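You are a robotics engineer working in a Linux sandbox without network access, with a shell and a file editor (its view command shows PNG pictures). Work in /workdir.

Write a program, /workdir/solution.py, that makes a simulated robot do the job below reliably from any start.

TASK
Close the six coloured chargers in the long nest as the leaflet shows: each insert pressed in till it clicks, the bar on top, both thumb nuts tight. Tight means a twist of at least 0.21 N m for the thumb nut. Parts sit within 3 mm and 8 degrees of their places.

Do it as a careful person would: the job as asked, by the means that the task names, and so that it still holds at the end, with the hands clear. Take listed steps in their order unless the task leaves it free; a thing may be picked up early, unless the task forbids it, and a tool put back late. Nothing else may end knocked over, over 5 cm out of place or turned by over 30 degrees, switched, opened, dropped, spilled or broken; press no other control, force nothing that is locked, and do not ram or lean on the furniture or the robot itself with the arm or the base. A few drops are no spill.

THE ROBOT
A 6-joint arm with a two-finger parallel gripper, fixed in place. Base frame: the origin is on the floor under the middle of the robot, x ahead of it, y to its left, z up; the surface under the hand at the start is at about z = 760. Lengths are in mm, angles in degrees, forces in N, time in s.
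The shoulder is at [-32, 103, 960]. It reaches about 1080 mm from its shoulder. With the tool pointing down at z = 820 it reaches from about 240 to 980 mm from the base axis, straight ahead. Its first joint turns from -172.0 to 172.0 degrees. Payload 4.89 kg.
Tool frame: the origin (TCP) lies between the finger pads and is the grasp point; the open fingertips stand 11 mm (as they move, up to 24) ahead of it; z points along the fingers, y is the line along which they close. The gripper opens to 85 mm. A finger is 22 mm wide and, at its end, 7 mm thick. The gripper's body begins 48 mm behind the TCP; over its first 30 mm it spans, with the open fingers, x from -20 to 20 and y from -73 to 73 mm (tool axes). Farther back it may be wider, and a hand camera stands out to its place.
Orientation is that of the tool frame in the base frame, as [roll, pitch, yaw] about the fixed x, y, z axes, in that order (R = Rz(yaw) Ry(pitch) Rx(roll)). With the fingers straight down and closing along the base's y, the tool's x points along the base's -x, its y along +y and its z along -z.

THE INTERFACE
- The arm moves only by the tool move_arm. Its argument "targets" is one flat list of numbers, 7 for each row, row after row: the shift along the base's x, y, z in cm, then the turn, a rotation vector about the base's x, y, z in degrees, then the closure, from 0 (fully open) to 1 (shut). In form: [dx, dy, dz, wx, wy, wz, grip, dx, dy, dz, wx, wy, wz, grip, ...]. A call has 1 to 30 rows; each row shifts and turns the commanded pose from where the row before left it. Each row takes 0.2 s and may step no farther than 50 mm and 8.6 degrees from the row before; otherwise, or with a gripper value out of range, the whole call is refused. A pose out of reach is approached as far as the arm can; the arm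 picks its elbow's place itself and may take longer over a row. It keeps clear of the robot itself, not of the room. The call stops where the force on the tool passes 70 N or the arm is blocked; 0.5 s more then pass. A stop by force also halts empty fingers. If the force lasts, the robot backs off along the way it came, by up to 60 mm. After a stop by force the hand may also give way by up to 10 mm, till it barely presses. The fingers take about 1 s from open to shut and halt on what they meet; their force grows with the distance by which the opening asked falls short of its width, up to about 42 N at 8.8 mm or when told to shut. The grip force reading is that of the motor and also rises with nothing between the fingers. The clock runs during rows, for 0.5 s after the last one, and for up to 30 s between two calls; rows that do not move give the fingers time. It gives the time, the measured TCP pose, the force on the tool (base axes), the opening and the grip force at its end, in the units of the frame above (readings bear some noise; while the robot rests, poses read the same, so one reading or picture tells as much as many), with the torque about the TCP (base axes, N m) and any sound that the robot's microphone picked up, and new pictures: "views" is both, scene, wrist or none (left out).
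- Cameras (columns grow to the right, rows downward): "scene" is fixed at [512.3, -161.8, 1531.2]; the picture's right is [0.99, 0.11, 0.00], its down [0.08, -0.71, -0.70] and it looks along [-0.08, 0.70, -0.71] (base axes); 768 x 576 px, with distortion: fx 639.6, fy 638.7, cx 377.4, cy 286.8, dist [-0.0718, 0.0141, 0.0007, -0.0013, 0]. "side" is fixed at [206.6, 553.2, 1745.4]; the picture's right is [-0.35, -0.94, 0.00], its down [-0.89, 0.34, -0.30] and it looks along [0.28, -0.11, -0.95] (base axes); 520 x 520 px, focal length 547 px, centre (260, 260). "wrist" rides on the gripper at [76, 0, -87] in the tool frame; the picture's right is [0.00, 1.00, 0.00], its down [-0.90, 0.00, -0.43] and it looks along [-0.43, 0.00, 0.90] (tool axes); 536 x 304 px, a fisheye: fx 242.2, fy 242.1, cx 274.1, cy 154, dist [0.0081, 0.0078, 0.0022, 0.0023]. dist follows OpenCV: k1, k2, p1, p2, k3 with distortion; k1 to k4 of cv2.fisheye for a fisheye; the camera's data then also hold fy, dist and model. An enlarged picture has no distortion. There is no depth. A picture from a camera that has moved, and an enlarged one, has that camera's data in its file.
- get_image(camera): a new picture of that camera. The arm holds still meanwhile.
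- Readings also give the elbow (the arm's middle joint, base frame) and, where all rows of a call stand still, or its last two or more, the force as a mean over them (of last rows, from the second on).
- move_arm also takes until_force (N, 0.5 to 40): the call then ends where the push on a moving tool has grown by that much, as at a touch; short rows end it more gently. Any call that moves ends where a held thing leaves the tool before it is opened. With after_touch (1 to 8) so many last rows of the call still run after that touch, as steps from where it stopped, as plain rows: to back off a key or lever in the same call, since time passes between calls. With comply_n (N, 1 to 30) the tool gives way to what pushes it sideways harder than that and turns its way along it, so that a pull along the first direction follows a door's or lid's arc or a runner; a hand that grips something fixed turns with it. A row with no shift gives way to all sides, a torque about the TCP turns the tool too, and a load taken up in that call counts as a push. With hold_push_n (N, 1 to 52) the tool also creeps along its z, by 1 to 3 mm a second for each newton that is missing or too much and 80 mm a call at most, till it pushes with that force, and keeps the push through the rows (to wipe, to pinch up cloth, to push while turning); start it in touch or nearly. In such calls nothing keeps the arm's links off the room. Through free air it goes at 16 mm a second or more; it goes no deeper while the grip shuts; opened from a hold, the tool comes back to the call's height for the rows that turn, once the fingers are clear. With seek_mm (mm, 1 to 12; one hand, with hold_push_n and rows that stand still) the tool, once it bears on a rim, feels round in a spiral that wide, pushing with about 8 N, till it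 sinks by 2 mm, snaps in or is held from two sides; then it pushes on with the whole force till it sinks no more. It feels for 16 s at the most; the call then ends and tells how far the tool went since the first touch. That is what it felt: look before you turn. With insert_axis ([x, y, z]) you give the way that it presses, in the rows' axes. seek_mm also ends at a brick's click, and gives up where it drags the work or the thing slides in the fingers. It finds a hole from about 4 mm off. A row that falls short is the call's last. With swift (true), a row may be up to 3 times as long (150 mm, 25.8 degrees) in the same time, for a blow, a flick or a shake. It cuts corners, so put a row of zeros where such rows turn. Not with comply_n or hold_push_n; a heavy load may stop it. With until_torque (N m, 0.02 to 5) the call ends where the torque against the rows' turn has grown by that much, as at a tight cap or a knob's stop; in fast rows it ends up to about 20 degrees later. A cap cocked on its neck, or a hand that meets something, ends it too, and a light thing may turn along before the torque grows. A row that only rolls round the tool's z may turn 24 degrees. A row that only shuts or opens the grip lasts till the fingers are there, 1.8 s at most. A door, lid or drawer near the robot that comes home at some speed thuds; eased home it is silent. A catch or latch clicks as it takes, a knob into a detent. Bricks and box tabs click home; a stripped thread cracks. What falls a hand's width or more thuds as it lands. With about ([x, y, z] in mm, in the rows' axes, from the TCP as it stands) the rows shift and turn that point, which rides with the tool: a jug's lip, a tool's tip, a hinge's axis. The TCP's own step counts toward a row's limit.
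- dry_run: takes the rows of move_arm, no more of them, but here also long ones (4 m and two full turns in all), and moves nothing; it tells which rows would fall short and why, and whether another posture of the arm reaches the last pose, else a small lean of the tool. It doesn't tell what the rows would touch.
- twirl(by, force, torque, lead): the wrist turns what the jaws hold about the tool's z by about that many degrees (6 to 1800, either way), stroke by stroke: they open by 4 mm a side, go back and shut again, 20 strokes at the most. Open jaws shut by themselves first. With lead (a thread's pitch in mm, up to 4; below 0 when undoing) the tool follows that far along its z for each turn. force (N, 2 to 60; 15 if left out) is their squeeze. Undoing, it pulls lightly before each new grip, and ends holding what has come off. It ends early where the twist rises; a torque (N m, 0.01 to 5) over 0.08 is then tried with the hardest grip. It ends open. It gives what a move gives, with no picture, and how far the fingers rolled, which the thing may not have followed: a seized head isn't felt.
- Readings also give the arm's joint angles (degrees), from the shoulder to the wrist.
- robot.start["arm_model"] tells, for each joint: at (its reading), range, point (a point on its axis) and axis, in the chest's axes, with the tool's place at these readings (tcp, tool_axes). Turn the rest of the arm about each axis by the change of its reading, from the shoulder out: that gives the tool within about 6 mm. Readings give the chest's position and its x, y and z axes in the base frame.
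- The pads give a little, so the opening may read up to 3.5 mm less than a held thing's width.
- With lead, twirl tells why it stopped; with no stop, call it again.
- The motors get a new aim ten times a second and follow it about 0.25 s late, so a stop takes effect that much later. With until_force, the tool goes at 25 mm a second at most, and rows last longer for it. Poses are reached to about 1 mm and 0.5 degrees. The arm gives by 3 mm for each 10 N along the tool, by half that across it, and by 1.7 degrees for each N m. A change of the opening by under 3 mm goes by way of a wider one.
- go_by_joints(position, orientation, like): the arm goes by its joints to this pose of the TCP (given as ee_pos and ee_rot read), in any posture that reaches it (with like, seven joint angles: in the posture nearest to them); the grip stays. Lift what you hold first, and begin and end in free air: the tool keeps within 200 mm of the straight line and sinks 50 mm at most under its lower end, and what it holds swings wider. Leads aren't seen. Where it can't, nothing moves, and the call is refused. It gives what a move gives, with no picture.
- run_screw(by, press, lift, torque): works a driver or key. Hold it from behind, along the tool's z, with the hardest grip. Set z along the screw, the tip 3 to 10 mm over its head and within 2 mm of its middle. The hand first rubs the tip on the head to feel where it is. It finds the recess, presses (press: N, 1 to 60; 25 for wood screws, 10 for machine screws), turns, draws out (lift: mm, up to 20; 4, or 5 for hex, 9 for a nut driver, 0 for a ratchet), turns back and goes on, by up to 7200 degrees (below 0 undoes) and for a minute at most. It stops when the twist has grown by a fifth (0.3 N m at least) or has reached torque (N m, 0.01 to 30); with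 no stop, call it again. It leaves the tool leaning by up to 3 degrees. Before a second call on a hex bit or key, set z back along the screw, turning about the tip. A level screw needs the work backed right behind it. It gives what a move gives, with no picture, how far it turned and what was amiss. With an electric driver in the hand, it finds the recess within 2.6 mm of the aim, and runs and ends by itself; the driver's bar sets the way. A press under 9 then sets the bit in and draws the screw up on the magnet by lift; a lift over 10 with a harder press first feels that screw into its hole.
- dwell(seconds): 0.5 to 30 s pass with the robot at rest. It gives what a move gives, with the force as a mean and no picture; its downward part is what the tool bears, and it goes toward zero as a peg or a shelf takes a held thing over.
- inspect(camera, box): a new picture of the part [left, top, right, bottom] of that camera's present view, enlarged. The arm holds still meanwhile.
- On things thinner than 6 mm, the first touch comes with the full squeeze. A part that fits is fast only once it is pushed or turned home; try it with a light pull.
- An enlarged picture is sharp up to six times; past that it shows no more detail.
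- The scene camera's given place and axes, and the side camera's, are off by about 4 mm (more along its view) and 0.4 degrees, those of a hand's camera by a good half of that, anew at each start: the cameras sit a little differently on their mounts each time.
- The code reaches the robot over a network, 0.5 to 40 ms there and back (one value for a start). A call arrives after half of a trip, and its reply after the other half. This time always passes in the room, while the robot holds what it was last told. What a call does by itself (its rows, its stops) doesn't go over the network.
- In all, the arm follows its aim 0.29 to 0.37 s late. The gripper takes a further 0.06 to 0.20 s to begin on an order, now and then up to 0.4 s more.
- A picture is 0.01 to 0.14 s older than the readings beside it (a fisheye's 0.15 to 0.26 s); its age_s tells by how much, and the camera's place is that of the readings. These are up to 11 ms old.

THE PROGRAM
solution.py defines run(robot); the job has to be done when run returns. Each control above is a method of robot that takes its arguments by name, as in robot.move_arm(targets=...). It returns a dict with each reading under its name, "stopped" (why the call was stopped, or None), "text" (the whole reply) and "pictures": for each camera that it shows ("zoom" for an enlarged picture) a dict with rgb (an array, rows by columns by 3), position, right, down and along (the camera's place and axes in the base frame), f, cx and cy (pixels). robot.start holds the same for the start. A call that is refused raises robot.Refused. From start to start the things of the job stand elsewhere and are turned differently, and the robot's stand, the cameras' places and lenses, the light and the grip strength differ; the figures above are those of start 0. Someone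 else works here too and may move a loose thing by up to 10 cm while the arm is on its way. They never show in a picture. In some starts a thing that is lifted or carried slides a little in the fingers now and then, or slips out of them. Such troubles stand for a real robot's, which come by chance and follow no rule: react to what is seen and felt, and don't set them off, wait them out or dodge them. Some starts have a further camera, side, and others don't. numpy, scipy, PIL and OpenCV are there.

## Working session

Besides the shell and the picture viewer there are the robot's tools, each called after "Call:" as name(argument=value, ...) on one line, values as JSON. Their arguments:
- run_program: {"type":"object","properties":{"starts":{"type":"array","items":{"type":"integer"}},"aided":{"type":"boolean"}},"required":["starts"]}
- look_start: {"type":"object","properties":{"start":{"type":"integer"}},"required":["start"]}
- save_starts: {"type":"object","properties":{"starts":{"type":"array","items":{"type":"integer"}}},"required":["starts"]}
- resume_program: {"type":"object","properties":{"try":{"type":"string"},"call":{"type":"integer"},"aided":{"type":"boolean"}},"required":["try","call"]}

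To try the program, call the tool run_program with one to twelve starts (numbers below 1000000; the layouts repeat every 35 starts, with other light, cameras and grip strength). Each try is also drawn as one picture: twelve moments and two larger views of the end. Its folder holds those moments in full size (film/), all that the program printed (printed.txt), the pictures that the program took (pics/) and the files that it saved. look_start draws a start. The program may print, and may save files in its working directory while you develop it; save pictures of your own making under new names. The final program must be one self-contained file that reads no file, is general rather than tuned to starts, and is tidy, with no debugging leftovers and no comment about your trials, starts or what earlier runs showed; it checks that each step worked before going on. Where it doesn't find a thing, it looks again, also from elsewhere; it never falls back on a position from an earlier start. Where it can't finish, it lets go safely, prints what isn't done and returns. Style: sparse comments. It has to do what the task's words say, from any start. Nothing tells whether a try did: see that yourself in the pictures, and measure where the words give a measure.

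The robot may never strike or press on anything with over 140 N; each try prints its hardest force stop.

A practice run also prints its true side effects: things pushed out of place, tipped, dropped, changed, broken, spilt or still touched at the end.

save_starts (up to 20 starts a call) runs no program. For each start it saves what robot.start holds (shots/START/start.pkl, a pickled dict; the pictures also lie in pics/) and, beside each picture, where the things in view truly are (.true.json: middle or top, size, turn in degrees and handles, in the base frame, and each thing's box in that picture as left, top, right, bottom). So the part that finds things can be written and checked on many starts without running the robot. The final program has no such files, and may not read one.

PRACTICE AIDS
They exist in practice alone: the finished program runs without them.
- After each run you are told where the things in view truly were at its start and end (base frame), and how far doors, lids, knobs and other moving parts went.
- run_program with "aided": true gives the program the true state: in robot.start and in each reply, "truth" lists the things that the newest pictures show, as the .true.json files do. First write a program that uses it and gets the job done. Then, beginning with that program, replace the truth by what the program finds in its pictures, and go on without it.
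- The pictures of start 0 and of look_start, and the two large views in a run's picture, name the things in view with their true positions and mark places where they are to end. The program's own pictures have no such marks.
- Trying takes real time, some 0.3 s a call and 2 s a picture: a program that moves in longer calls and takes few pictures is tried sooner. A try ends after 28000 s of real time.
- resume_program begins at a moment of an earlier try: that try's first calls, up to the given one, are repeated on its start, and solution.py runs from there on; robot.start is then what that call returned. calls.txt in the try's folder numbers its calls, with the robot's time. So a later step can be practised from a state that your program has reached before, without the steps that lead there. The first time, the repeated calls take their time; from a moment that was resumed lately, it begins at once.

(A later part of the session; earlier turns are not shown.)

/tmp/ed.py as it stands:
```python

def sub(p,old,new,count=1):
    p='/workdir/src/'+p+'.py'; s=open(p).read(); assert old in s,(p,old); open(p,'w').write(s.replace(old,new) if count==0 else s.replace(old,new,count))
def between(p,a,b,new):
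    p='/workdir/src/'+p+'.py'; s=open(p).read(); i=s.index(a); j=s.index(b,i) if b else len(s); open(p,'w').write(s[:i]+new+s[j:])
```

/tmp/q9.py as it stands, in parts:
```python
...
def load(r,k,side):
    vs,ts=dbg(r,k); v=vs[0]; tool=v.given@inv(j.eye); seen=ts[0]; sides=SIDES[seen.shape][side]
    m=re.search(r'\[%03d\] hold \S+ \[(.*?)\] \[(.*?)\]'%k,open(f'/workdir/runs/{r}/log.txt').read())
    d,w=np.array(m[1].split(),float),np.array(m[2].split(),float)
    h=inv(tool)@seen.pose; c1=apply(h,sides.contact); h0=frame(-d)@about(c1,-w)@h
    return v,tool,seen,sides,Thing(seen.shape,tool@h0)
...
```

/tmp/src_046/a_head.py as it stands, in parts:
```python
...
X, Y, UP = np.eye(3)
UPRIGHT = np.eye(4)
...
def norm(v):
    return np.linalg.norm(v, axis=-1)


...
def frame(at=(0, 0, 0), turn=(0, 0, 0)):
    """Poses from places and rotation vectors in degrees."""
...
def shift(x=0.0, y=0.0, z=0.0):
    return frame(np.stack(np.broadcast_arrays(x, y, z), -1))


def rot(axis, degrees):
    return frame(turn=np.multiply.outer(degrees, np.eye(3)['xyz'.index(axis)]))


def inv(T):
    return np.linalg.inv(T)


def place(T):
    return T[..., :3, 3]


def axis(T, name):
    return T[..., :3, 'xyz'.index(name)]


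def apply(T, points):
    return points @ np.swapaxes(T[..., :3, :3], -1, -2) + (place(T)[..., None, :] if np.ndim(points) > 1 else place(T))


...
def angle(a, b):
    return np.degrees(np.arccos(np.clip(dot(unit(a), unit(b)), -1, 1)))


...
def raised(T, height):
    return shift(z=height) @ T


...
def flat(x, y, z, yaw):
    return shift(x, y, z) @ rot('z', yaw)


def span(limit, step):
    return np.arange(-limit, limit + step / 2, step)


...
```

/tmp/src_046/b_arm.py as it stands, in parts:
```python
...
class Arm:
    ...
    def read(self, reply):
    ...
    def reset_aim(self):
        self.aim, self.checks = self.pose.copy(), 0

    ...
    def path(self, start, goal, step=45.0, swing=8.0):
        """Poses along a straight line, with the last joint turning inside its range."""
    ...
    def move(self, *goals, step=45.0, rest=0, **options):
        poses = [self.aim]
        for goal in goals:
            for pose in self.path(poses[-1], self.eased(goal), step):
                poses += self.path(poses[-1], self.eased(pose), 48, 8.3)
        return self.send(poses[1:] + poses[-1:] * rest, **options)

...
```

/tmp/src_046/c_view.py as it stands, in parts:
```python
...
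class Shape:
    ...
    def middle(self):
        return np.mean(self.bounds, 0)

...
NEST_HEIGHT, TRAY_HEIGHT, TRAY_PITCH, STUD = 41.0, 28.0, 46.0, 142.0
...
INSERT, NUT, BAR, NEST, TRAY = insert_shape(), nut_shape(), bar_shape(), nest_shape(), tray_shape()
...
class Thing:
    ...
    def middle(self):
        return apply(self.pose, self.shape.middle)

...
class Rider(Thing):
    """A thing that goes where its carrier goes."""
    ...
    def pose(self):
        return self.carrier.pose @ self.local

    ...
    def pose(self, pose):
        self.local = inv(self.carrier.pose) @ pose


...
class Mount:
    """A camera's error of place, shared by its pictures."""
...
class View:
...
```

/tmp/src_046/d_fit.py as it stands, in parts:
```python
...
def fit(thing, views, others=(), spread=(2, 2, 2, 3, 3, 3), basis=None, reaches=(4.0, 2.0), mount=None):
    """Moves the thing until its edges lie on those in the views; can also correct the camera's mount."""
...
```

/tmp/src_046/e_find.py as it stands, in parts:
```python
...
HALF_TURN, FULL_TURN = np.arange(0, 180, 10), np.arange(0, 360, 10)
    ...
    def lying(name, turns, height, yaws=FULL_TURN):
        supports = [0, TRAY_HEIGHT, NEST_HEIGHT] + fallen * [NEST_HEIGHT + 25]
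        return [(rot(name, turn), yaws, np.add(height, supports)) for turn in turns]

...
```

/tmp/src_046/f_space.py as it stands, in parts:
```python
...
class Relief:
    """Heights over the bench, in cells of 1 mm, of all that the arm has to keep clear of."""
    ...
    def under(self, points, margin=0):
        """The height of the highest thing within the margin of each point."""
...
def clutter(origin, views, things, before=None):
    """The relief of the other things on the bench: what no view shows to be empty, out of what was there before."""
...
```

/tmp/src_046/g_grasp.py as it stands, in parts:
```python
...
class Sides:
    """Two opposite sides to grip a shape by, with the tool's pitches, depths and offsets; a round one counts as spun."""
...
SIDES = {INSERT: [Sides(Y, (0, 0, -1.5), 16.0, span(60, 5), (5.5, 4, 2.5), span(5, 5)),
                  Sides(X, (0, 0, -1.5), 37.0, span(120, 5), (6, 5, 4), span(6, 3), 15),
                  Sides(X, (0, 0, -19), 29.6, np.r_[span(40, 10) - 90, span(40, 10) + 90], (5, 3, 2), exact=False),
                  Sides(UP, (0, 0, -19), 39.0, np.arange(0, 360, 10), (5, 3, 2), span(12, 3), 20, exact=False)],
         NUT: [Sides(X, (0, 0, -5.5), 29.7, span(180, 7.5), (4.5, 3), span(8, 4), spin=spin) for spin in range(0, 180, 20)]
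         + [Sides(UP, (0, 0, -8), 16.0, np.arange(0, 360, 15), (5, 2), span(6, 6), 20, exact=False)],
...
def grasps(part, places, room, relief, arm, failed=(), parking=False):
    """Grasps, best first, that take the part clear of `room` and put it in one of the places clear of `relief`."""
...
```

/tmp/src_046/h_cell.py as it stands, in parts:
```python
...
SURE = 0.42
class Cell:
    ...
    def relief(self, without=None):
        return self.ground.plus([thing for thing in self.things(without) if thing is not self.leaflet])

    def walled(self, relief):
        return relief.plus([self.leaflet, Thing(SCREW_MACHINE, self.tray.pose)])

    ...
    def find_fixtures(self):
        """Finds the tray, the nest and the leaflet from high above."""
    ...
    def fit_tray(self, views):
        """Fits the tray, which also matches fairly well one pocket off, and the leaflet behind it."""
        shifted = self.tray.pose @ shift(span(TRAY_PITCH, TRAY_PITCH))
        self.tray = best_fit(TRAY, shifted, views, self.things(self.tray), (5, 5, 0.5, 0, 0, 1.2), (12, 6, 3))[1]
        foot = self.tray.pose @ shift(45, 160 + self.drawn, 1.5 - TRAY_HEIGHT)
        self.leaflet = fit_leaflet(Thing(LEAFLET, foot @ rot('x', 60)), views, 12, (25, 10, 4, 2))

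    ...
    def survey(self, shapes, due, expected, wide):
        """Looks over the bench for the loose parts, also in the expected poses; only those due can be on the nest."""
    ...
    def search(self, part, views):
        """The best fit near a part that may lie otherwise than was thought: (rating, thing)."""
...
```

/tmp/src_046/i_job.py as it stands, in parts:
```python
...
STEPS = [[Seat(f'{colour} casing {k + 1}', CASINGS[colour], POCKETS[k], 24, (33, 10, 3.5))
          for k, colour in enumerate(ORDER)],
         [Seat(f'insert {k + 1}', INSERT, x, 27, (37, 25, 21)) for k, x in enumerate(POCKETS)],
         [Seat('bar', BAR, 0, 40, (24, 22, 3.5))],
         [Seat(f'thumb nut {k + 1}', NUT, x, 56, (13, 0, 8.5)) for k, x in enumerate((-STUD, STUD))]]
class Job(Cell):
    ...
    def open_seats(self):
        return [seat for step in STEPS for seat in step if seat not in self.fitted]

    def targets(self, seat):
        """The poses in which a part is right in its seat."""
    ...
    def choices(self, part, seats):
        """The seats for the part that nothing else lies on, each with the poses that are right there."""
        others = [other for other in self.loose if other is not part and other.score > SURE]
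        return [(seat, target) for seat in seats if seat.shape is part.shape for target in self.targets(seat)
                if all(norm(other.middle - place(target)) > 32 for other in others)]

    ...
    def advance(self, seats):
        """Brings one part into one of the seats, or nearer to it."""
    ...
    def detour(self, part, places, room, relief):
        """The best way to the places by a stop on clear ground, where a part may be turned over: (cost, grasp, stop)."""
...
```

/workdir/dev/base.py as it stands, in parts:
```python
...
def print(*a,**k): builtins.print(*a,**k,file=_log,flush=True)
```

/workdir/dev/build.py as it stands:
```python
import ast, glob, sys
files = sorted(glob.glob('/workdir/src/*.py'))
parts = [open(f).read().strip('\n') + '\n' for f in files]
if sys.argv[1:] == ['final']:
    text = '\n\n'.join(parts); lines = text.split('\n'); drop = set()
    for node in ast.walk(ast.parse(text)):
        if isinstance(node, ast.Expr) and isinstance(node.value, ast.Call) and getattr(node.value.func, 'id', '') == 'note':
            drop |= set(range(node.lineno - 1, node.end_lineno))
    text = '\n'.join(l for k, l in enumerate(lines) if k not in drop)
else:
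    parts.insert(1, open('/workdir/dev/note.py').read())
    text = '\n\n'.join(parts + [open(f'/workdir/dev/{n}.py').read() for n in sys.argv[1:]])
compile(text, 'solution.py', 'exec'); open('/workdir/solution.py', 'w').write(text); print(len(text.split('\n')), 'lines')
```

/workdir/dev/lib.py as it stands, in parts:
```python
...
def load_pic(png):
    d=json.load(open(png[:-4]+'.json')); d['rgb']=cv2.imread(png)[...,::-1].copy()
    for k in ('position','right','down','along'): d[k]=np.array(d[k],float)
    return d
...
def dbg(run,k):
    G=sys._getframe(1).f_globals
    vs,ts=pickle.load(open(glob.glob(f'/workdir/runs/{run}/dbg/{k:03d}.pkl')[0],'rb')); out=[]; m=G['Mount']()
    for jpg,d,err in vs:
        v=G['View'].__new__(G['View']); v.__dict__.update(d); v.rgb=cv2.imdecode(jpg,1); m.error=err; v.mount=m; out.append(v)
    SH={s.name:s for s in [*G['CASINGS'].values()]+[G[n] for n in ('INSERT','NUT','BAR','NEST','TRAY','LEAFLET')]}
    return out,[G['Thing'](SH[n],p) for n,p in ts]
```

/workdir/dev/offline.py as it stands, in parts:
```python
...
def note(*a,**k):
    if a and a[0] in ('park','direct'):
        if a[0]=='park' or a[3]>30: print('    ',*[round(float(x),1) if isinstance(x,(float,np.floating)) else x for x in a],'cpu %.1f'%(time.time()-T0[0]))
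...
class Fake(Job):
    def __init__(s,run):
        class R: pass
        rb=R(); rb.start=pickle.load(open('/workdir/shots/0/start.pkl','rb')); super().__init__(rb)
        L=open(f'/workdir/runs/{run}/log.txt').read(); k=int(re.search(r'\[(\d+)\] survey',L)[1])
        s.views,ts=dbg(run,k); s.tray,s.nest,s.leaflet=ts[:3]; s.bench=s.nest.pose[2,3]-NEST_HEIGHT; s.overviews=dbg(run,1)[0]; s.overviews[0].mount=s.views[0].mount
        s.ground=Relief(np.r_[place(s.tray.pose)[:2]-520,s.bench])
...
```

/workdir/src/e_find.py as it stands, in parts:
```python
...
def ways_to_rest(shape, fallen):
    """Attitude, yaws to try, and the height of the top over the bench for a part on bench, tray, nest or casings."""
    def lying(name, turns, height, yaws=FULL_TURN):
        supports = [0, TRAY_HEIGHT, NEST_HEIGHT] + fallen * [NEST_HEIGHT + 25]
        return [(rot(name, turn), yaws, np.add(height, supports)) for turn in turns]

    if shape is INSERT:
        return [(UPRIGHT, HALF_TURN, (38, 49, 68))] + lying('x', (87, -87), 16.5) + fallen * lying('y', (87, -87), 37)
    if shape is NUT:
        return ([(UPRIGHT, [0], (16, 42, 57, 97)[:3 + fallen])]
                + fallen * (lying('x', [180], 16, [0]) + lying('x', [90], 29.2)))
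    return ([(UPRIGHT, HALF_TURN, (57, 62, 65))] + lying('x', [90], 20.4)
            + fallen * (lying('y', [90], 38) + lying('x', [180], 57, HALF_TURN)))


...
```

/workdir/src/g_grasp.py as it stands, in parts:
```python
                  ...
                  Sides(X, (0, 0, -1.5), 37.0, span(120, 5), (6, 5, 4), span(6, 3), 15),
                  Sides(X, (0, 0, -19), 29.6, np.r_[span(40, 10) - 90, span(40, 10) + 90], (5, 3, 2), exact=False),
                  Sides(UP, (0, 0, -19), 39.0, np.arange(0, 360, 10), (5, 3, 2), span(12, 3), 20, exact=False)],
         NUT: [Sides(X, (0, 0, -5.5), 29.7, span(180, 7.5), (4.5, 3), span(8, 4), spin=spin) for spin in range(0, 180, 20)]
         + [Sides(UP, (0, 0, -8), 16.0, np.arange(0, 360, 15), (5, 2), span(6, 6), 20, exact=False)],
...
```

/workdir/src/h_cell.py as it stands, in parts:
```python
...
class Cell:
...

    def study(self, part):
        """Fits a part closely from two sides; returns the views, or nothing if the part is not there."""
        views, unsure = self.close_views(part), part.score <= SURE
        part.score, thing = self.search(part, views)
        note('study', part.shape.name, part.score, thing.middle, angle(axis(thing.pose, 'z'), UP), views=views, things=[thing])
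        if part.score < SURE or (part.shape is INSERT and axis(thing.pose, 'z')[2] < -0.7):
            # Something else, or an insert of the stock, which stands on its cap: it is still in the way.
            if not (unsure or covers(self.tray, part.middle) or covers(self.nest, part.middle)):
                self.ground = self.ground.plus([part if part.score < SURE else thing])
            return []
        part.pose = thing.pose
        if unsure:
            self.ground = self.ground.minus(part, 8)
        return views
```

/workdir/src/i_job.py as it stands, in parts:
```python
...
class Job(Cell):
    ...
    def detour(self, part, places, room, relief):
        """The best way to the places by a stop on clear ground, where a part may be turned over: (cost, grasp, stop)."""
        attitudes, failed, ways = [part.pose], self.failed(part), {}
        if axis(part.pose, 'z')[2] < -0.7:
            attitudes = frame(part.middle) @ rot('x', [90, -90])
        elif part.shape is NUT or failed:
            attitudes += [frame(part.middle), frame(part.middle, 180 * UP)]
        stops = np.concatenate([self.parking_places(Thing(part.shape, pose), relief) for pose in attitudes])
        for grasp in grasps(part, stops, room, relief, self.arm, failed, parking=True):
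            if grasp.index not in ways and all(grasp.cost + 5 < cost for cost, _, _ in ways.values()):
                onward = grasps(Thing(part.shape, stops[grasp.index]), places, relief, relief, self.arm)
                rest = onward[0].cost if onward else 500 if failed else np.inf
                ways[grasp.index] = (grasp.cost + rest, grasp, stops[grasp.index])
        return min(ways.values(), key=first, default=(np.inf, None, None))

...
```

View /tmp/m.jpg

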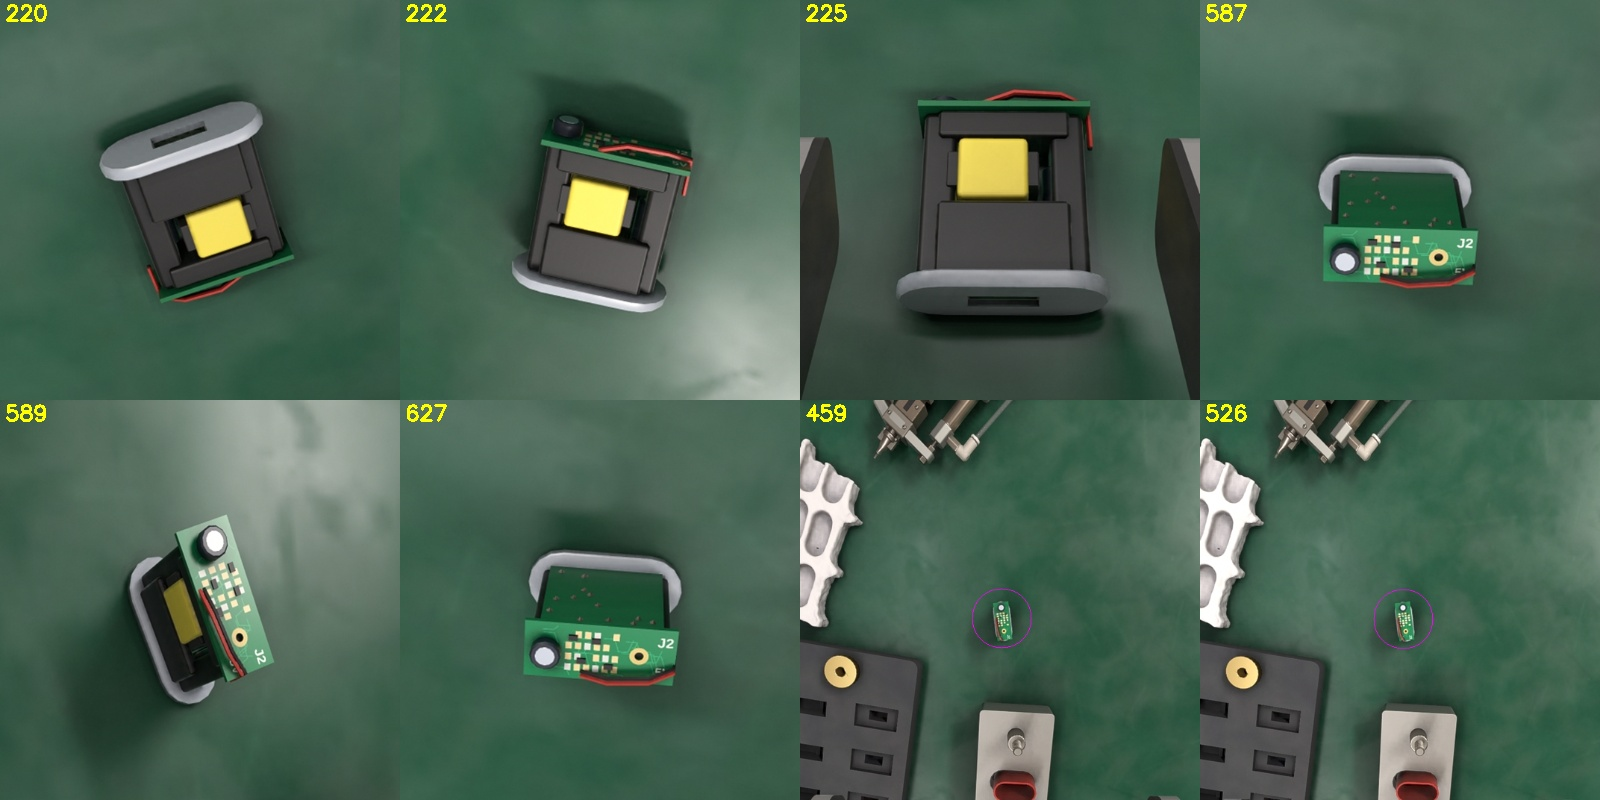

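View /workdir/runs/046_start32/film.png

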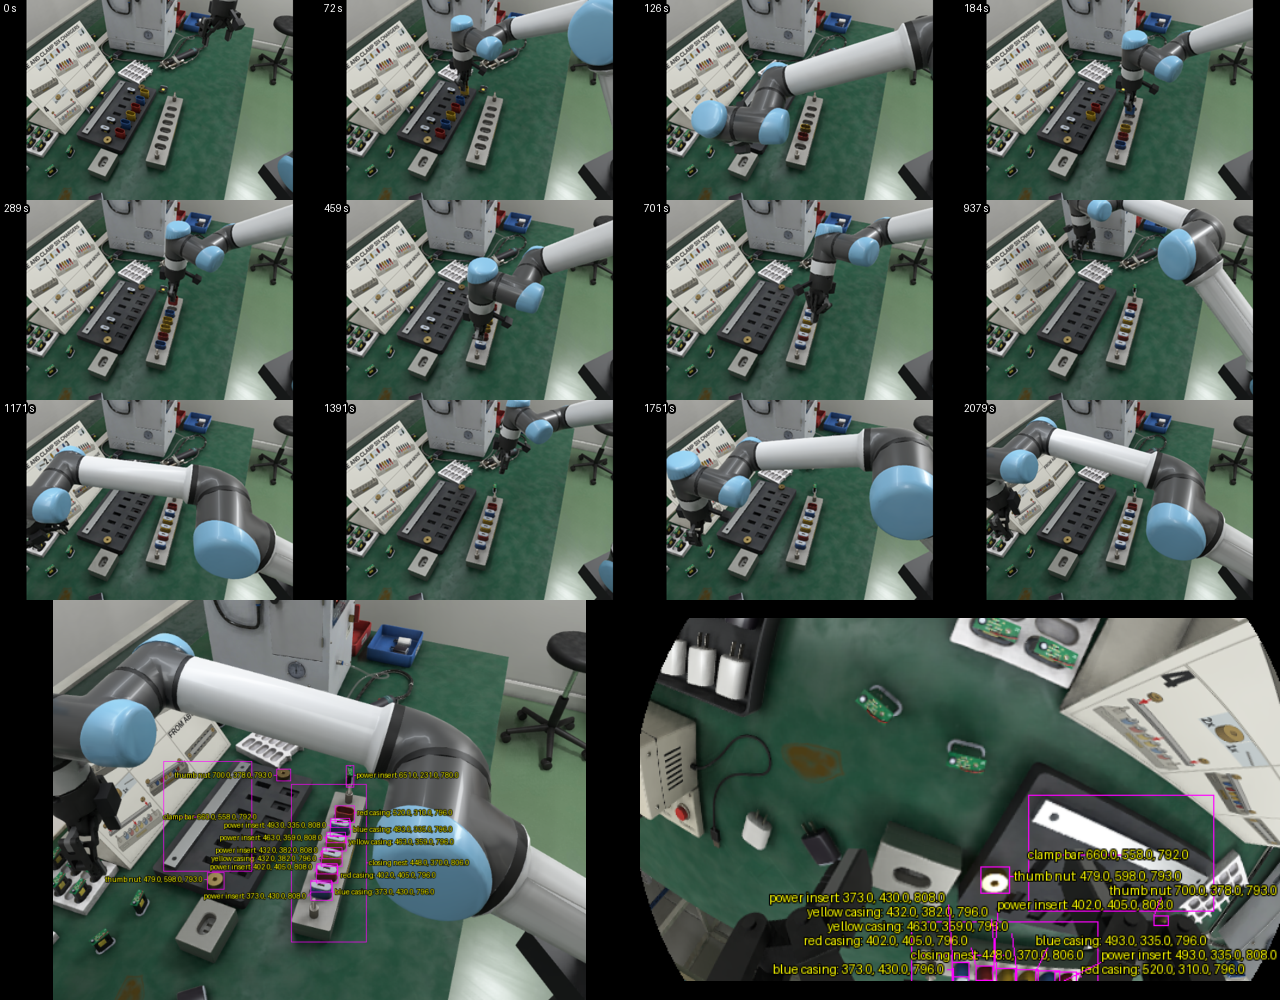

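```bash
cd /workdir; cat > /tmp/stock.py <<'E'
import sys; sys.path.insert(0,'/workdir/dev')
from offline import *
seen=set()
for log in sorted(glob.glob('/workdir/runs/0[2-4]*/log.txt'),reverse=True):
    run=log.split('/')[-2]; L=open(log).read()
    m=re.search(r'\[(\d+)\] survey',L)
    if not m: continue
    hits=[(float(a),np.array(b.split(),float),float(c)) for a,b,c in re.findall(r'study insert ([\d.]+) \[([^\]]*)\] ([\d.]+)',L) if float(c)>135 and float(a)>.42]
    if not hits: continue
    try: views,ts=dbg(run,int(m[1]))
    except Exception as e: continue
    tray=ts[0]; bench=ts[1].pose[2,3]-NEST_HEIGHT
    g=clutter(np.r_[place(tray.pose)[:2]-520,bench],views,ts)
    done=[]
    for sc,p,t in hits:
        if any(norm(p-q)<10 for q in done): continue
        done.append(p); print(run,sc,apply(inv(tray.pose),p).round(),t,g.under(p),g.under(p,8))
E
timeout 250 python3 /tmp/stock.py; awk '$1>=218 && $1<=250' runs/046_start32/calls.txt | tr '\n' ';'; ls runs/046_start32/pics | grep png | tr '\n' ' ' | sed 's/_zoom.png//g'
```

```text
045_start25 0.61 [-242.   80.   -7.] 179.43 43 43
044_start53 0.59 [-241.   80.   -8.] 179.81 43 43
037_start51 0.62 [-242.   80.   -8.] 179.22 43 43
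037_start48 0.69 [-242.   80.   -7.] 179.63 0 0
037_start48 0.61 [-332.   95.   -7.] 179.72 0 0
037_start46 0.55 [-242.   80.   -9.] 179.84 0 0
037_start46 0.63 [-331.   95.   -8.] 179.54 43 43
036_start52 0.63 [-242.   81.   -8.] 179.71 43 43
036_start41 0.68 [-242.   81.   -8.] 179.57 0 43
035_start53 0.53 [-241.   80.   -6.] 179.7 43 43
035_start49 0.67 [-242.   80.   -8.] 179.54 0 0
035_start49 0.64 [-332.   95.   -7.] 179.53 43 43
035_start48 0.65 [-242.   80.   -7.] 179.8 0 0
035_start47 0.64 [-242.   80.   -8.] 179.79 0 19
035_start47 0.68 [-332.   95.   -8.] 179.63 43 43
035_start45 0.6 [-242.   81.   -9.] 179.59 0 0
035_start45 0.68 [-332.   96.   -8.] 179.7 43 43
035_start44 0.55 [-331.   95.   -7.] 179.31 0 0
035_start44 0.58 [-242.   80.   -8.] 179.81 43 43
034_start43 0.63 [-242.   80.   -8.] 179.5 0 43
034_start43 0.6 [-332.   94.   -8.] 179.78 43 43
034_start36 0.67 [-242.   81.   -8.] 179.63 0 25
033_start39 0.52 [-242.   80.   -8.] 179.42 43 43
033_start37 0.67 [-242.   80.   -7.] 179.76 0 0
032_start6 0.66 [-242.   79.   -8.] 179.83 0 0
032_start6 0.68 [-332.   94.   -8.] 179.96 43 43
031_start2 0.64 [-242.   80.   -8.] 179.77 0 43
031_start2 0.71 [-332.   95.   -8.] 179.64 43 43
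031_start1 0.62 [-242.   80.   -7.] 179.8 0 0
030_start5 0.62 [-239.   97.   -8.] 179.79 43 43
030_start16 0.67 [-242.   80.   -9.] 179.5 0 0
025_start9 0.53 [-242.   80.   -8.] 179.85 43 43
025_start9 0.71 [-331.   96.   -8.] 179.54 43 43
025_start16 0.65 [-242.   80.   -8.] 179.7 0 43
025_start16 0.44 [-333.   95.   -8.] 175.24 43 43
025_start14 0.61 [-242.   80.   -9.] 179.69 43 43
025_start14 0.66 [-332.   95.   -9.] 179.68 43 43
025_start13 0.62 [-242.   80.   -8.] 179.7 0 0
025_start13 0.66 [-332.   95.   -8.] 179.86 43 43
025_start10 0.63 [-241.   81.   -7.] 179.89 0 0
024_start8 0.71 [-243.   81.   -8.] 179.97 0 0
024_start8 0.63 [-332.   96.   -8.] 179.5 43 43
024_start4 0.63 [-242.   81.   -8.] 179.71 43 43
024_start18 0.63 [-242.   80.   -8.] 179.47 43 43
218 402.2 s move_arm;219 403.9 s move_arm;220 405.1 s move_arm;221 406.2 s move_arm;222 410.3 s move_arm;223 413.0 s move_arm;224 414.7 s move_arm;225 415.8 s move_arm;226 418.2 s move_arm;227 418.2 s inspect;228 424.0 s move_arm;229 424.0 s inspect;230 429.6 s move_arm;231 429.6 s inspect;232 431.1 s move_arm;233 432.8 s move_arm;234 434.7 s move_arm;235 435.7 s move_arm;236 442.5 s move_arm;237 443.9 s move_arm;238 444.0 s inspect;239 447.0 s move_arm;240 448.6 s move_arm;241 451.9 s move_arm;242 453.6 s move_arm;243 454.6 s move_arm;244 459.2 s move_arm;245 462.3 s move_arm;246 463.2 s move_arm;247 463.2 s inspect;248 465.7 s move_arm;249 465.7 s inspect;250 471.1 s move_arm;000_scene.png 000_side.png 000_wrist.png 002 005 007 010 012 015 017 020 022 025 027 030 032 035 042 051 054 056 059 066 075 077 080 082 089 099 101 103 106 112 118 124 132 134 137 139 146 151 157 162 168 173 181 183 186 188 194 202 204 207 209 220 222 225 234 236 239 241 243 245 248 250 252 263 265 267 275 285 287 289 291 295 305 308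 310 316 326 328 330 332 334 341 350 352 354 357 360 366 371 381 383 385 387 389 396 405 407 409 411 413 416 418 420 422 424 427 429 431 433 435 437 440 442 444 446 450 453 455 457 459 461 463 465 467 470 472 474 476 479 481 483 485 487 490 492 494 496 498 500 502 505 507 509 511 513 517 519 521 523 526 528 530 532 534 536 538 540 542 544 547 549 553 555 557 559 561 563 565 567 569 571 573 575 578 580 583 585 587 589 591 593 597 599 601 604 606 608 610 612 614 616 618 620 622 624 627 629 631 633 635 637 641 643 645 647 649 651 653 655 657 659 661 663 666 668 670 672 674 676 678 680 684 686 688 690 692 694 696 698 700 703 705 707 710 712 714 716 718 720 725 727 729 731 733 735 737 739 741 743 745 747 749 751 753 755 758 760 764 766 768 770 772 774 776 778 780 782 784 786 788 790 793 795 797 799 801 803 807 809 811 813 815 817 819 821 823 825 827 829 832 834 836 838 840 842 846 848 850 852 854 856 858 860 862 864 866 868 871 873 
```

```bash
cd /workdir; awk '$1>=186 && $1<=219' runs/046_start32/calls.txt | tr '\n' ';'; python3 - <<'E'
exec(open('/tmp/ed.py').read())
sub('e_find',"""        return [(UPRIGHT, HALF_TURN, (38, 49, 68))] + lying('x', (87, -87), 16.5) + fallen * lying('y', (87, -87), 37)
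""","""        return ([(UPRIGHT, HALF_TURN, (38, 49, 68))] + lying('x', (87, -87), 16.5)
                + fallen * (lying('y', (87, -87), 37) + lying('x', [180], 39.5, HALF_TURN)))
""")
sub('h_cell',"""        if part.score < SURE or (part.shape is INSERT and axis(thing.pose, 'z')[2] < -0.7):
            # Something else, or an insert of the stock, which stands on its cap: it is still in the way.
""","""        if part.score < SURE or self.in_stock(thing):
            # Not a part for this job, but still in the way.
""")
sub('h_cell',"""    def study(self, part):""","""    def in_stock(self, part):
        \"\"\"Spare inserts stand on their caps beyond the tray's far left corner.\"\"\"
        x, y, _ = apply(inv(self.tray.pose), part.middle)
        return part.shape is INSERT and axis(part.pose, 'z')[2] < -0.7 and x < -190 and y > 0

    def study(self, part):""")
E
cat > /tmp/t32.py <<'E'
import sys; sys.path.insert(0,'/workdir/dev')
from offline import *
m=Mount()
def V(*ns): return [View(load_pic(f'/workdir/runs/046_start32/pics/{n:03d}_zoom.png'),m) for n in ns]
class R: start=pickle.load(open('/workdir/shots/0/start.pkl','rb'))
j=Job(R); j.tray.pose=flat(613.3,511.3,788,-45); j.nest.pose=flat(448,370,801,-39); j.bench=760
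ov=V(2); close=V(5,7,10,12)
fit(j.nest,close+ov,(),(3,3,2,.2,.2,1),reaches=(6,3,1.5,1.5),mount=m); print(place(j.nest.pose),place(m.error))
j.overviews=ov; j.fit_tray(ov); j.ground=j.walled(Relief(np.r_[place(j.tray.pose)[:2]-520,760]))
for seat in STEPS[0]+STEPS[1][:5]: j.fitted[seat]=Rider(seat.shape,j.targets(seat)[0],j.nest)
for ns in ([517,519,521,523,526,528,530,532,534,536,538,540],[764,766,768,770,772,774,776,778,780,782,784,786]):
    j.looks=lambda *w: (list(w),V(*ns))[1]
    t=time.time(); j.survey({INSERT,BAR,NUT},{INSERT},[],True)
    print(round(time.time()-t),[(p.shape.name,round(p.score,2),p.middle.round(),angle(axis(p.pose,'z'),UP).round()) for p in j.loose])
part=min(j.loose,key=lambda p:norm(p.middle-[651,231,780]))
j.looks=lambda *w: (list(w),V(587,589))[1]
print(bool(j.study(part)),part.score,part.middle,angle(axis(part.pose,'z'),UP))
j.loose=[p for p in j.loose if p.score>SURE]
pickle.dump((part.pose,j.tray.pose,j.nest.pose,j.leaflet.pose,j.ground.origin,j.ground.heights),open('/tmp/t32.pkl','wb'))
seats=[STEPS[1][5]]; places=[t for _,t in j.choices(part,seats)]; rel=j.relief(part)
print('direct',grasps(part,places,rel,rel,j.arm))
c,g,stop=j.detour(part,places,rel,rel); print(c, g and (SIDES[INSERT].index(g.sides),g.cost,angle(axis(g.pose,'z'),-UP),g.opening),stop)
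E
python3 /tmp/t32.py
```

```text
186 327.6 s move_arm;187 333.8 s move_arm;188 333.9 s inspect;189 339.4 s move_arm;190 339.5 s inspect;191 343.5 s move_arm;192 343.6 s inspect;193 345.1 s move_arm;194 346.8 s move_arm;195 348.9 s move_arm;196 349.9 s move_arm;197 353.0 s move_arm;198 354.1 s move_arm;199 355.0 s move_arm;200 358.8 s move_arm;201 358.8 s inspect;202 361.5 s move_arm;203 361.5 s inspect;204 364.1 s move_arm;205 364.1 s inspect;206 366.7 s move_arm;207 366.7 s inspect;208 369.5 s move_arm;209 369.5 s inspect;210 372.1 s move_arm;211 372.1 s inspect;212 387.9 s move_arm;213 387.9 s inspect;214 393.3 s move_arm;215 393.4 s inspect;216 400.9 s move_arm;217 400.9 s inspect;218 402.2 s move_arm;219 403.9 s move_arm;[447.18 370.51 801.03] [-0.09 -1.61  0.73]
29 [('bar', np.float64(0.98), array([659., 558., 792.]), np.float64(0.0)), ('thumb nut', np.float64(0.9), array([699., 378., 793.]), np.float64(0.0)), ('thumb nut', np.float64(0.89), array([478., 598., 792.]), np.float64(0.0)), ('insert', np.float64(0.6), array([650., 231., 780.]), np.float64(180.0)), ('insert', np.float64(0.46), array([498., 739., 780.]), np.float64(180.0)), ('insert', np.float64(0.4), array([445., 813., 780.]), np.float64(180.0)), ('insert', np.float64(0.25), array([832., 195., 779.]), np.float64(1.0))]
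29 [('bar', np.float64(0.98), array([660., 558., 792.]), np.float64(0.0)), ('thumb nut', np.float64(0.9), array([699., 377., 793.]), np.float64(0.0)), ('thumb nut', np.float64(0.88), array([479., 598., 792.]), np.float64(0.0)), ('insert', np.float64(0.58), array([650., 231., 780.]), np.float64(180.0)), ('insert', np.float64(0.44), array([498., 739., 779.]), np.float64(180.0)), ('insert', np.float64(0.39), array([648., 699., 779.]), np.float64(8.0)), ('insert', np.float64(0.26), array([446., 814., 778.]), np.float64(1.0)), ('insert', np.float64(0.25), array([840., 173., 778.]), np.float64(87.0))]
True 0.5624580604652357 [649.98 231.35 780.85] 179.5825600914472
direct []
80.09959887723448 (2, np.float64(32.09959887716466), np.float64(50.331996257078956), np.float64(41.6)) [[ -0.8   -0.    -0.61 607.48]
 [  0.61  -0.    -0.8  163.09]
 [  0.    -1.     0.   767.95]
 [  0.     0.     0.     1.  ]]
```

```bash
cd /workdir; python3 - <<'E'
exec(open('/tmp/ed.py').read())
sub('i_job',"""            attitudes = frame(part.middle) @ rot('x', [90, -90])
""","""            attitudes = list(frame(part.middle) @ rot('x', [90, -90])) + attitudes * bool(failed)
""")
sub('g_grasp',"np.r_[span(40, 10) - 90, span(40, 10) + 90], (5, 3, 2), exact=False)","span(130, 10) + 180, (5, 3, 2), exact=False)")
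E
cat > /tmp/t33.py <<'E'
import sys; sys.path.insert(0,'/workdir/dev')
from offline import *
class R: start=pickle.load(open('/workdir/shots/0/start.pkl','rb'))
j=Job(R); pose,j.tray.pose,j.nest.pose,j.leaflet.pose,o,h=pickle.load(open('/tmp/t32.pkl','rb')); j.ground=Relief(o,h)
for seat in STEPS[0]+STEPS[1][:5]: j.fitted[seat]=Rider(seat.shape,j.targets(seat)[0],j.nest)
for at,z in (((250,-170),0),((0,-125),0),((0,125),0),((60,-30),28),((-120,135),0)):
  for yaw in (0,45,90):
    part=Thing(INSERT,j.tray.pose@flat(*at,z-28,yaw)@rot('x',180)); j.loose=[part]; res=[]
    for failed in (0,1):
        j.failures=[(part.middle,None)]*failed
        seats=[STEPS[1][5]]; places=[t for _,t in j.choices(part,seats)]; rel=j.relief(part); t=time.time()
        c,g,stop=j.detour(part,places,rel,rel); res.append((round(float(c)), g and (SIDES[INSERT].index(g.sides),round(float(angle(axis(g.pose,'z'),-UP))),round(float(stop[2,2]))),round(time.time()-t,1)) if np.isfinite(c) else None)
        if g: break
    print(at,yaw,res)
E
timeout 300 python3 /tmp/t33.py
echo "(32, lambda s: 'casing' in s.name)" > dev/resume.cfg
cat > dev/resume5.py <<'E'
def run(robot):
    START, DONE = eval(open('/workdir/dev/resume.cfg').read())
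    class Proxy:
        start = pickle.load(open(f'/workdir/shots/{START}/start.pkl', 'rb'))
        def __getattr__(self, name): return getattr(robot, name)
    job = Job(Proxy()); job.arm.read(robot.start); job.arm.reset_aim()
    job.arm.move(raised(job.arm.aim, max(0, 1050 - job.arm.aim[2, 3])))
    job.fitted = {STEPS[2][0]: Thing(BAR, shift(z=-1e3))}; job.find_fixtures(); job.fitted = {}
    for seat in job.open_seats():
        if DONE(seat): job.fitted[seat] = Rider(seat.shape, job.targets(seat)[0], job.nest)
    job.survey({INSERT, BAR, NUT}, {INSERT}, [], True)
    mine = [min(job.loose, key=lambda p: norm(p.middle - [651, 231, 780]))]
    stock = [p for p in job.loose if job.in_stock(p)]
    job.urgency = lambda p: 9 if p in stock else 5 if p in mine else 0
    try:
        job.advance(STEPS[1]); mine[:] = job.loose[-1:]
        job.advance(STEPS[1])
    except Trouble as t:
        note('TROUBLE', t)
    print([s.name for s in job.open_seats()])
E
python3 dev/build.py resume5
```

```text
(250, -170) 0 [(80, (2, 50, 0), 2.0)]
(250, -170) 45 [(80, (2, 50, 0), 1.0)]
(250, -170) 90 [None, (500, (2, 0, -1), 0.8)]
(0, -125) 0 [None, (500, (2, 0, -1), 0.9)]
(0, -125) 45 [None, (558, (2, 0, -1), 1.2)]
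(0, -125) 90 [None, None]
(0, 125) 0 [None, (500, (2, 0, -1), 0.7)]
(0, 125) 45 [None, (558, (2, 0, -1), 1.3)]
(0, 125) 90 [None, None]
(60, -30) 0 [(95, (2, 40, 0), 0.7)]
(60, -30) 45 [(80, (2, 50, 0), 2.2)]
(60, -30) 90 [(80, (2, 50, 0), 2.2)]
(-120, 135) 0 [(95, (2, 40, 0), 1.0)]
(-120, 135) 45 [(138, (2, 40, 0), 1.1)]
(-120, 135) 90 [None, (565, (2, 8, -1), 1.0)]
1862 lines
```

Call:
save_starts(starts=[32])

```text
shots/32: start.pkl, pics/000_scene.true.json, pics/000_wrist.true.json, pics/000_side.true.json
```

```bash
cd /workdir; python3 - <<'E'
exec(open('/tmp/ed.py').read())
sub('g_grasp',"""(5, 3, 2), span(12, 3), 20, exact=False)],
         NUT""","""(5, 3, 2), span(12, 3), 20, exact=False),
                  Sides(Y, (0, 0, -30), 13.0, span(20, 10) + 180, (5,), price=20, exact=False)],
         NUT""")
E
timeout 300 python3 /tmp/t33.py; python3 dev/build.py resume5
```

```text
(250, -170) 0 [(80, (2, 50, 0), 2.2)]
(250, -170) 45 [(80, (2, 50, 0), 1.1)]
(250, -170) 90 [None, (500, (2, 0, -1), 0.9)]
(0, -125) 0 [None, (500, (2, 0, -1), 0.9)]
(0, -125) 45 [None, (525, (4, 0, -1), 1.0)]
(0, -125) 90 [None, (520, (4, 0, -1), 0.9)]
(0, 125) 0 [None, (500, (2, 0, -1), 0.9)]
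(0, 125) 45 [None, (525, (4, 0, -1), 0.9)]
(0, 125) 90 [None, (520, (4, 0, -1), 0.7)]
(60, -30) 0 [(95, (2, 40, 0), 0.6)]
(60, -30) 45 [(80, (2, 50, 0), 2.5)]
(60, -30) 90 [(80, (2, 50, 0), 2.3)]
(-120, 135) 0 [(95, (2, 40, 0), 1.0)]
(-120, 135) 45 [(138, (2, 40, 0), 1.0)]
(-120, 135) 90 [None, (520, (4, 0, -1), 0.7)]
1863 lines
```

Call:
resume_program(try="046_start32", call=199, aided=true)

```text
start 32: the program ran to its end; ended at 557 s after 84 calls; force stops 0; side effects: none; picture: runs/048_start32/film.png
truly, at the start (base frame, mm): closing nest middle [448.0, 370.0, 806.0], turned -39.0 degrees; blue casing middle [615.0, 416.0, 793.0], turned 45.0 degrees; red casing middle [485.0, 546.0, 793.0], turned 45.0 degrees; yellow casing middle [550.0, 481.0, 793.0], turned 45.0 degrees; yellow casing middle [648.0, 383.0, 793.0], turned 45.0 degrees; blue casing middle [518.0, 513.0, 793.0], turned 45.0 degrees; red casing middle [583.0, 448.0, 793.0], turned 45.0 degrees; clamp bar middle [660.0, 558.0, 792.0], turned -45.0 degrees; power insert middle [532.0, 593.0, 789.0], turned 45.0 degrees; power insert middle [564.0, 560.0, 789.0], turned 45.0 degrees; power insert middle [687.0, 619.0, 767.0], turned -164.0 degrees; power insert middle [673.0, 282.0, 767.0], turned 50.0 degrees; power insert middle [759.0, 548.0, 767.0], turned -51.0 degrees; power insert middle [694.0, 430.0, 789.0], turned 45.0 degrees; thumb nut middle [479.0, 598.0, 793.0], turned -45.0 degrees; thumb nut middle [700.0, 378.0, 793.0], turned -45.0 degrees
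truly, at the end (base frame, mm): closing nest middle [448.0, 370.0, 806.0], turned -39.0 degrees; blue casing middle [493.0, 335.0, 796.0], turned 51.0 degrees; red casing middle [402.0, 406.0, 796.0], turned 51.0 degrees; yellow casing middle [463.0, 359.0, 796.0], turned 51.0 degrees; yellow casing middle [432.0, 382.0, 796.0], turned 51.0 degrees; blue casing middle [374.0, 430.0, 796.0], turned 53.0 degrees; red casing middle [520.0, 310.0, 796.0], turned 52.0 degrees; clamp bar middle [660.0, 558.0, 792.0], turned -45.0 degrees; power insert middle [532.0, 593.0, 789.0], turned 45.0 degrees; power insert middle [564.0, 560.0, 789.0], turned 45.0 degrees; power insert middle [687.0, 619.0, 767.0], turned -164.0 degrees; power insert middle [374.0, 430.0, 808.0], turned 51.0 degrees; power insert middle [759.0, 548.0, 767.0], turned -51.0 degrees; power insert middle [694.0, 430.0, 789.0], turned 45.0 degrees; thumb nut middle [479.0, 598.0, 793.0], turned -45.0 degrees; thumb nut middle [700.0, 378.0, 793.0], turned -45.0 degrees
['insert 2', 'insert 3', 'insert 4', 'insert 5', 'insert 6', 'bar', 'thumb nut 1', 'thumb nut 2']
```

```bash
cd /workdir; grep -v "^      \." runs/048_start32/log.txt | cut -c1-330; python3 dev/build.py final; rm -rf /tmp/src_049; cp -r src /tmp/src_049; awk '{ if (length($0)>m) m=length($0) } END {print m}' solution.py; grep -n "note(\|truth\|open(\|pickle" solution.py
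```

```text
t=359 cpu=1 [001] fixtures 0.54 0.81
t=381 cpu=2 [002] nest [447.09 370.46 801.13] 0.74 [0.0, 1.0] [ 0.08 -1.69  0.54] | truth yellow casing [ 15.09 -11.54 -15.37] yaw 51.0 tilt 0
t=416 cpu=36 [003] survey [('bar', 0.98, array([ 0., 66.,  4.])), ('thumb nut', 0.88, array([-156.,  -33.,    5.])), ('thumb nut', 0.82, array([156., -33.,   5.])), ('insert', 0.8, array([115.,   1.,   1.])), ('insert', 0.78, array([-115.,    1.,    2.])), ('insert', 0.72, array([-70.,   0.,   2.])), ('insert', 0.6, array([ 225.
t=454 cpu=37 [004] study insert 0.67 [497.84 739.1  779.77] 179.63 | truth thumb nut [ 18.84 141.1  -13.23] yaw -45.0 tilt 0
t=466 cpu=38 [005] study insert 0.6 [444.85 813.07 779.68] 179.93 | truth thumb nut [-34.15 215.07 -13.32] yaw -45.0 tilt 0
t=480 cpu=39 [006] study insert 0.68 [650.28 231.27 779.9 ] 179.14 | truth power insert [-0.72  0.27 -0.1 ] yaw 152.0 tilt 180
t=480 cpu=40  park 2 31.74 79.74 49.14 41.6 [636.36 191.26 768.08]
t=490 cpu=41 [007] last look 0.3 [ 0.02 -0.01 -0.  ] | truth power insert [-0.74  0.21 -0.1 ] yaw 152.0 tilt 180
t=494 cpu=41  gripped [-1.5   1.09  1.08] 32.9
t=515 cpu=41 [008] study insert 0.72 [646.27 207.83 766.89] 87.33 | truth power insert [-0.73 -0.17 -0.11] yaw 144.0 tilt 87
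t=515 cpu=41  direct insert 1 1 47.2 52.33 49.0
t=521 cpu=41 [009] last look 0.59 [ 0.01 -0.32 -0.2 ] | truth power insert [-0.71 -0.51 -0.51] yaw 144.0 tilt 87
t=526 cpu=41  gripped [-2.57  0.21 -0.07] 37.5
t=536 cpu=43 [010] hold 0.83 [ 0.82 -0.13  1.89] [-2.36  0.87  2.25] | truth power insert [-0.68  0.25 -1.02] yaw 51.0 tilt 4
t=544 cpu=43  lowered (0, 0) 3 3.02 [-0.03  0.16]
t=554 cpu=44  pressed 15 -0.36 ['snap']
t=555 cpu=44 [011] square 0.91 0.35 [ 1.03 -0.82  0.  ] 51.59 | truth power insert [0.29 0.43 0.38] yaw 51.0 tilt 0
t=557 cpu=44  seat red casing 2 0.74 [-0.35 -0.38  0.  ]
t=557 cpu=44  seat yellow casing 3 0.72 [-0.21 -0.15 -0.  ]
t=557 cpu=44  seat yellow casing 4 0.7 [ 0.08  0.26 -0.  ]
t=557 cpu=44  seat blue casing 5 0.71 [0.42 0.54 0.  ]
t=557 cpu=44  seat red casing 6 0.67 [-0.47 -1.09 -0.  ]
t=557 cpu=44  seat insert 1 0.84 [ 0.45  0.29 -0.  ]
t=557 cpu=44 [012] confirm 0.92
1787 lines
124
```

```bash
cd /workdir; cp solution.py /tmp/sol_before.py; python3 dev/build.py final; cmp solution.py /tmp/sol_before.py && echo same; wc -l solution.py; python3 -c "import ast;ast.parse(open('/workdir/solution.py').read());print('ok')"; grep -n "open(\|pickle\|truth\|imwrite" solution.py | head
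```

```text
1787 lines
same
1786 solution.py
ok
```

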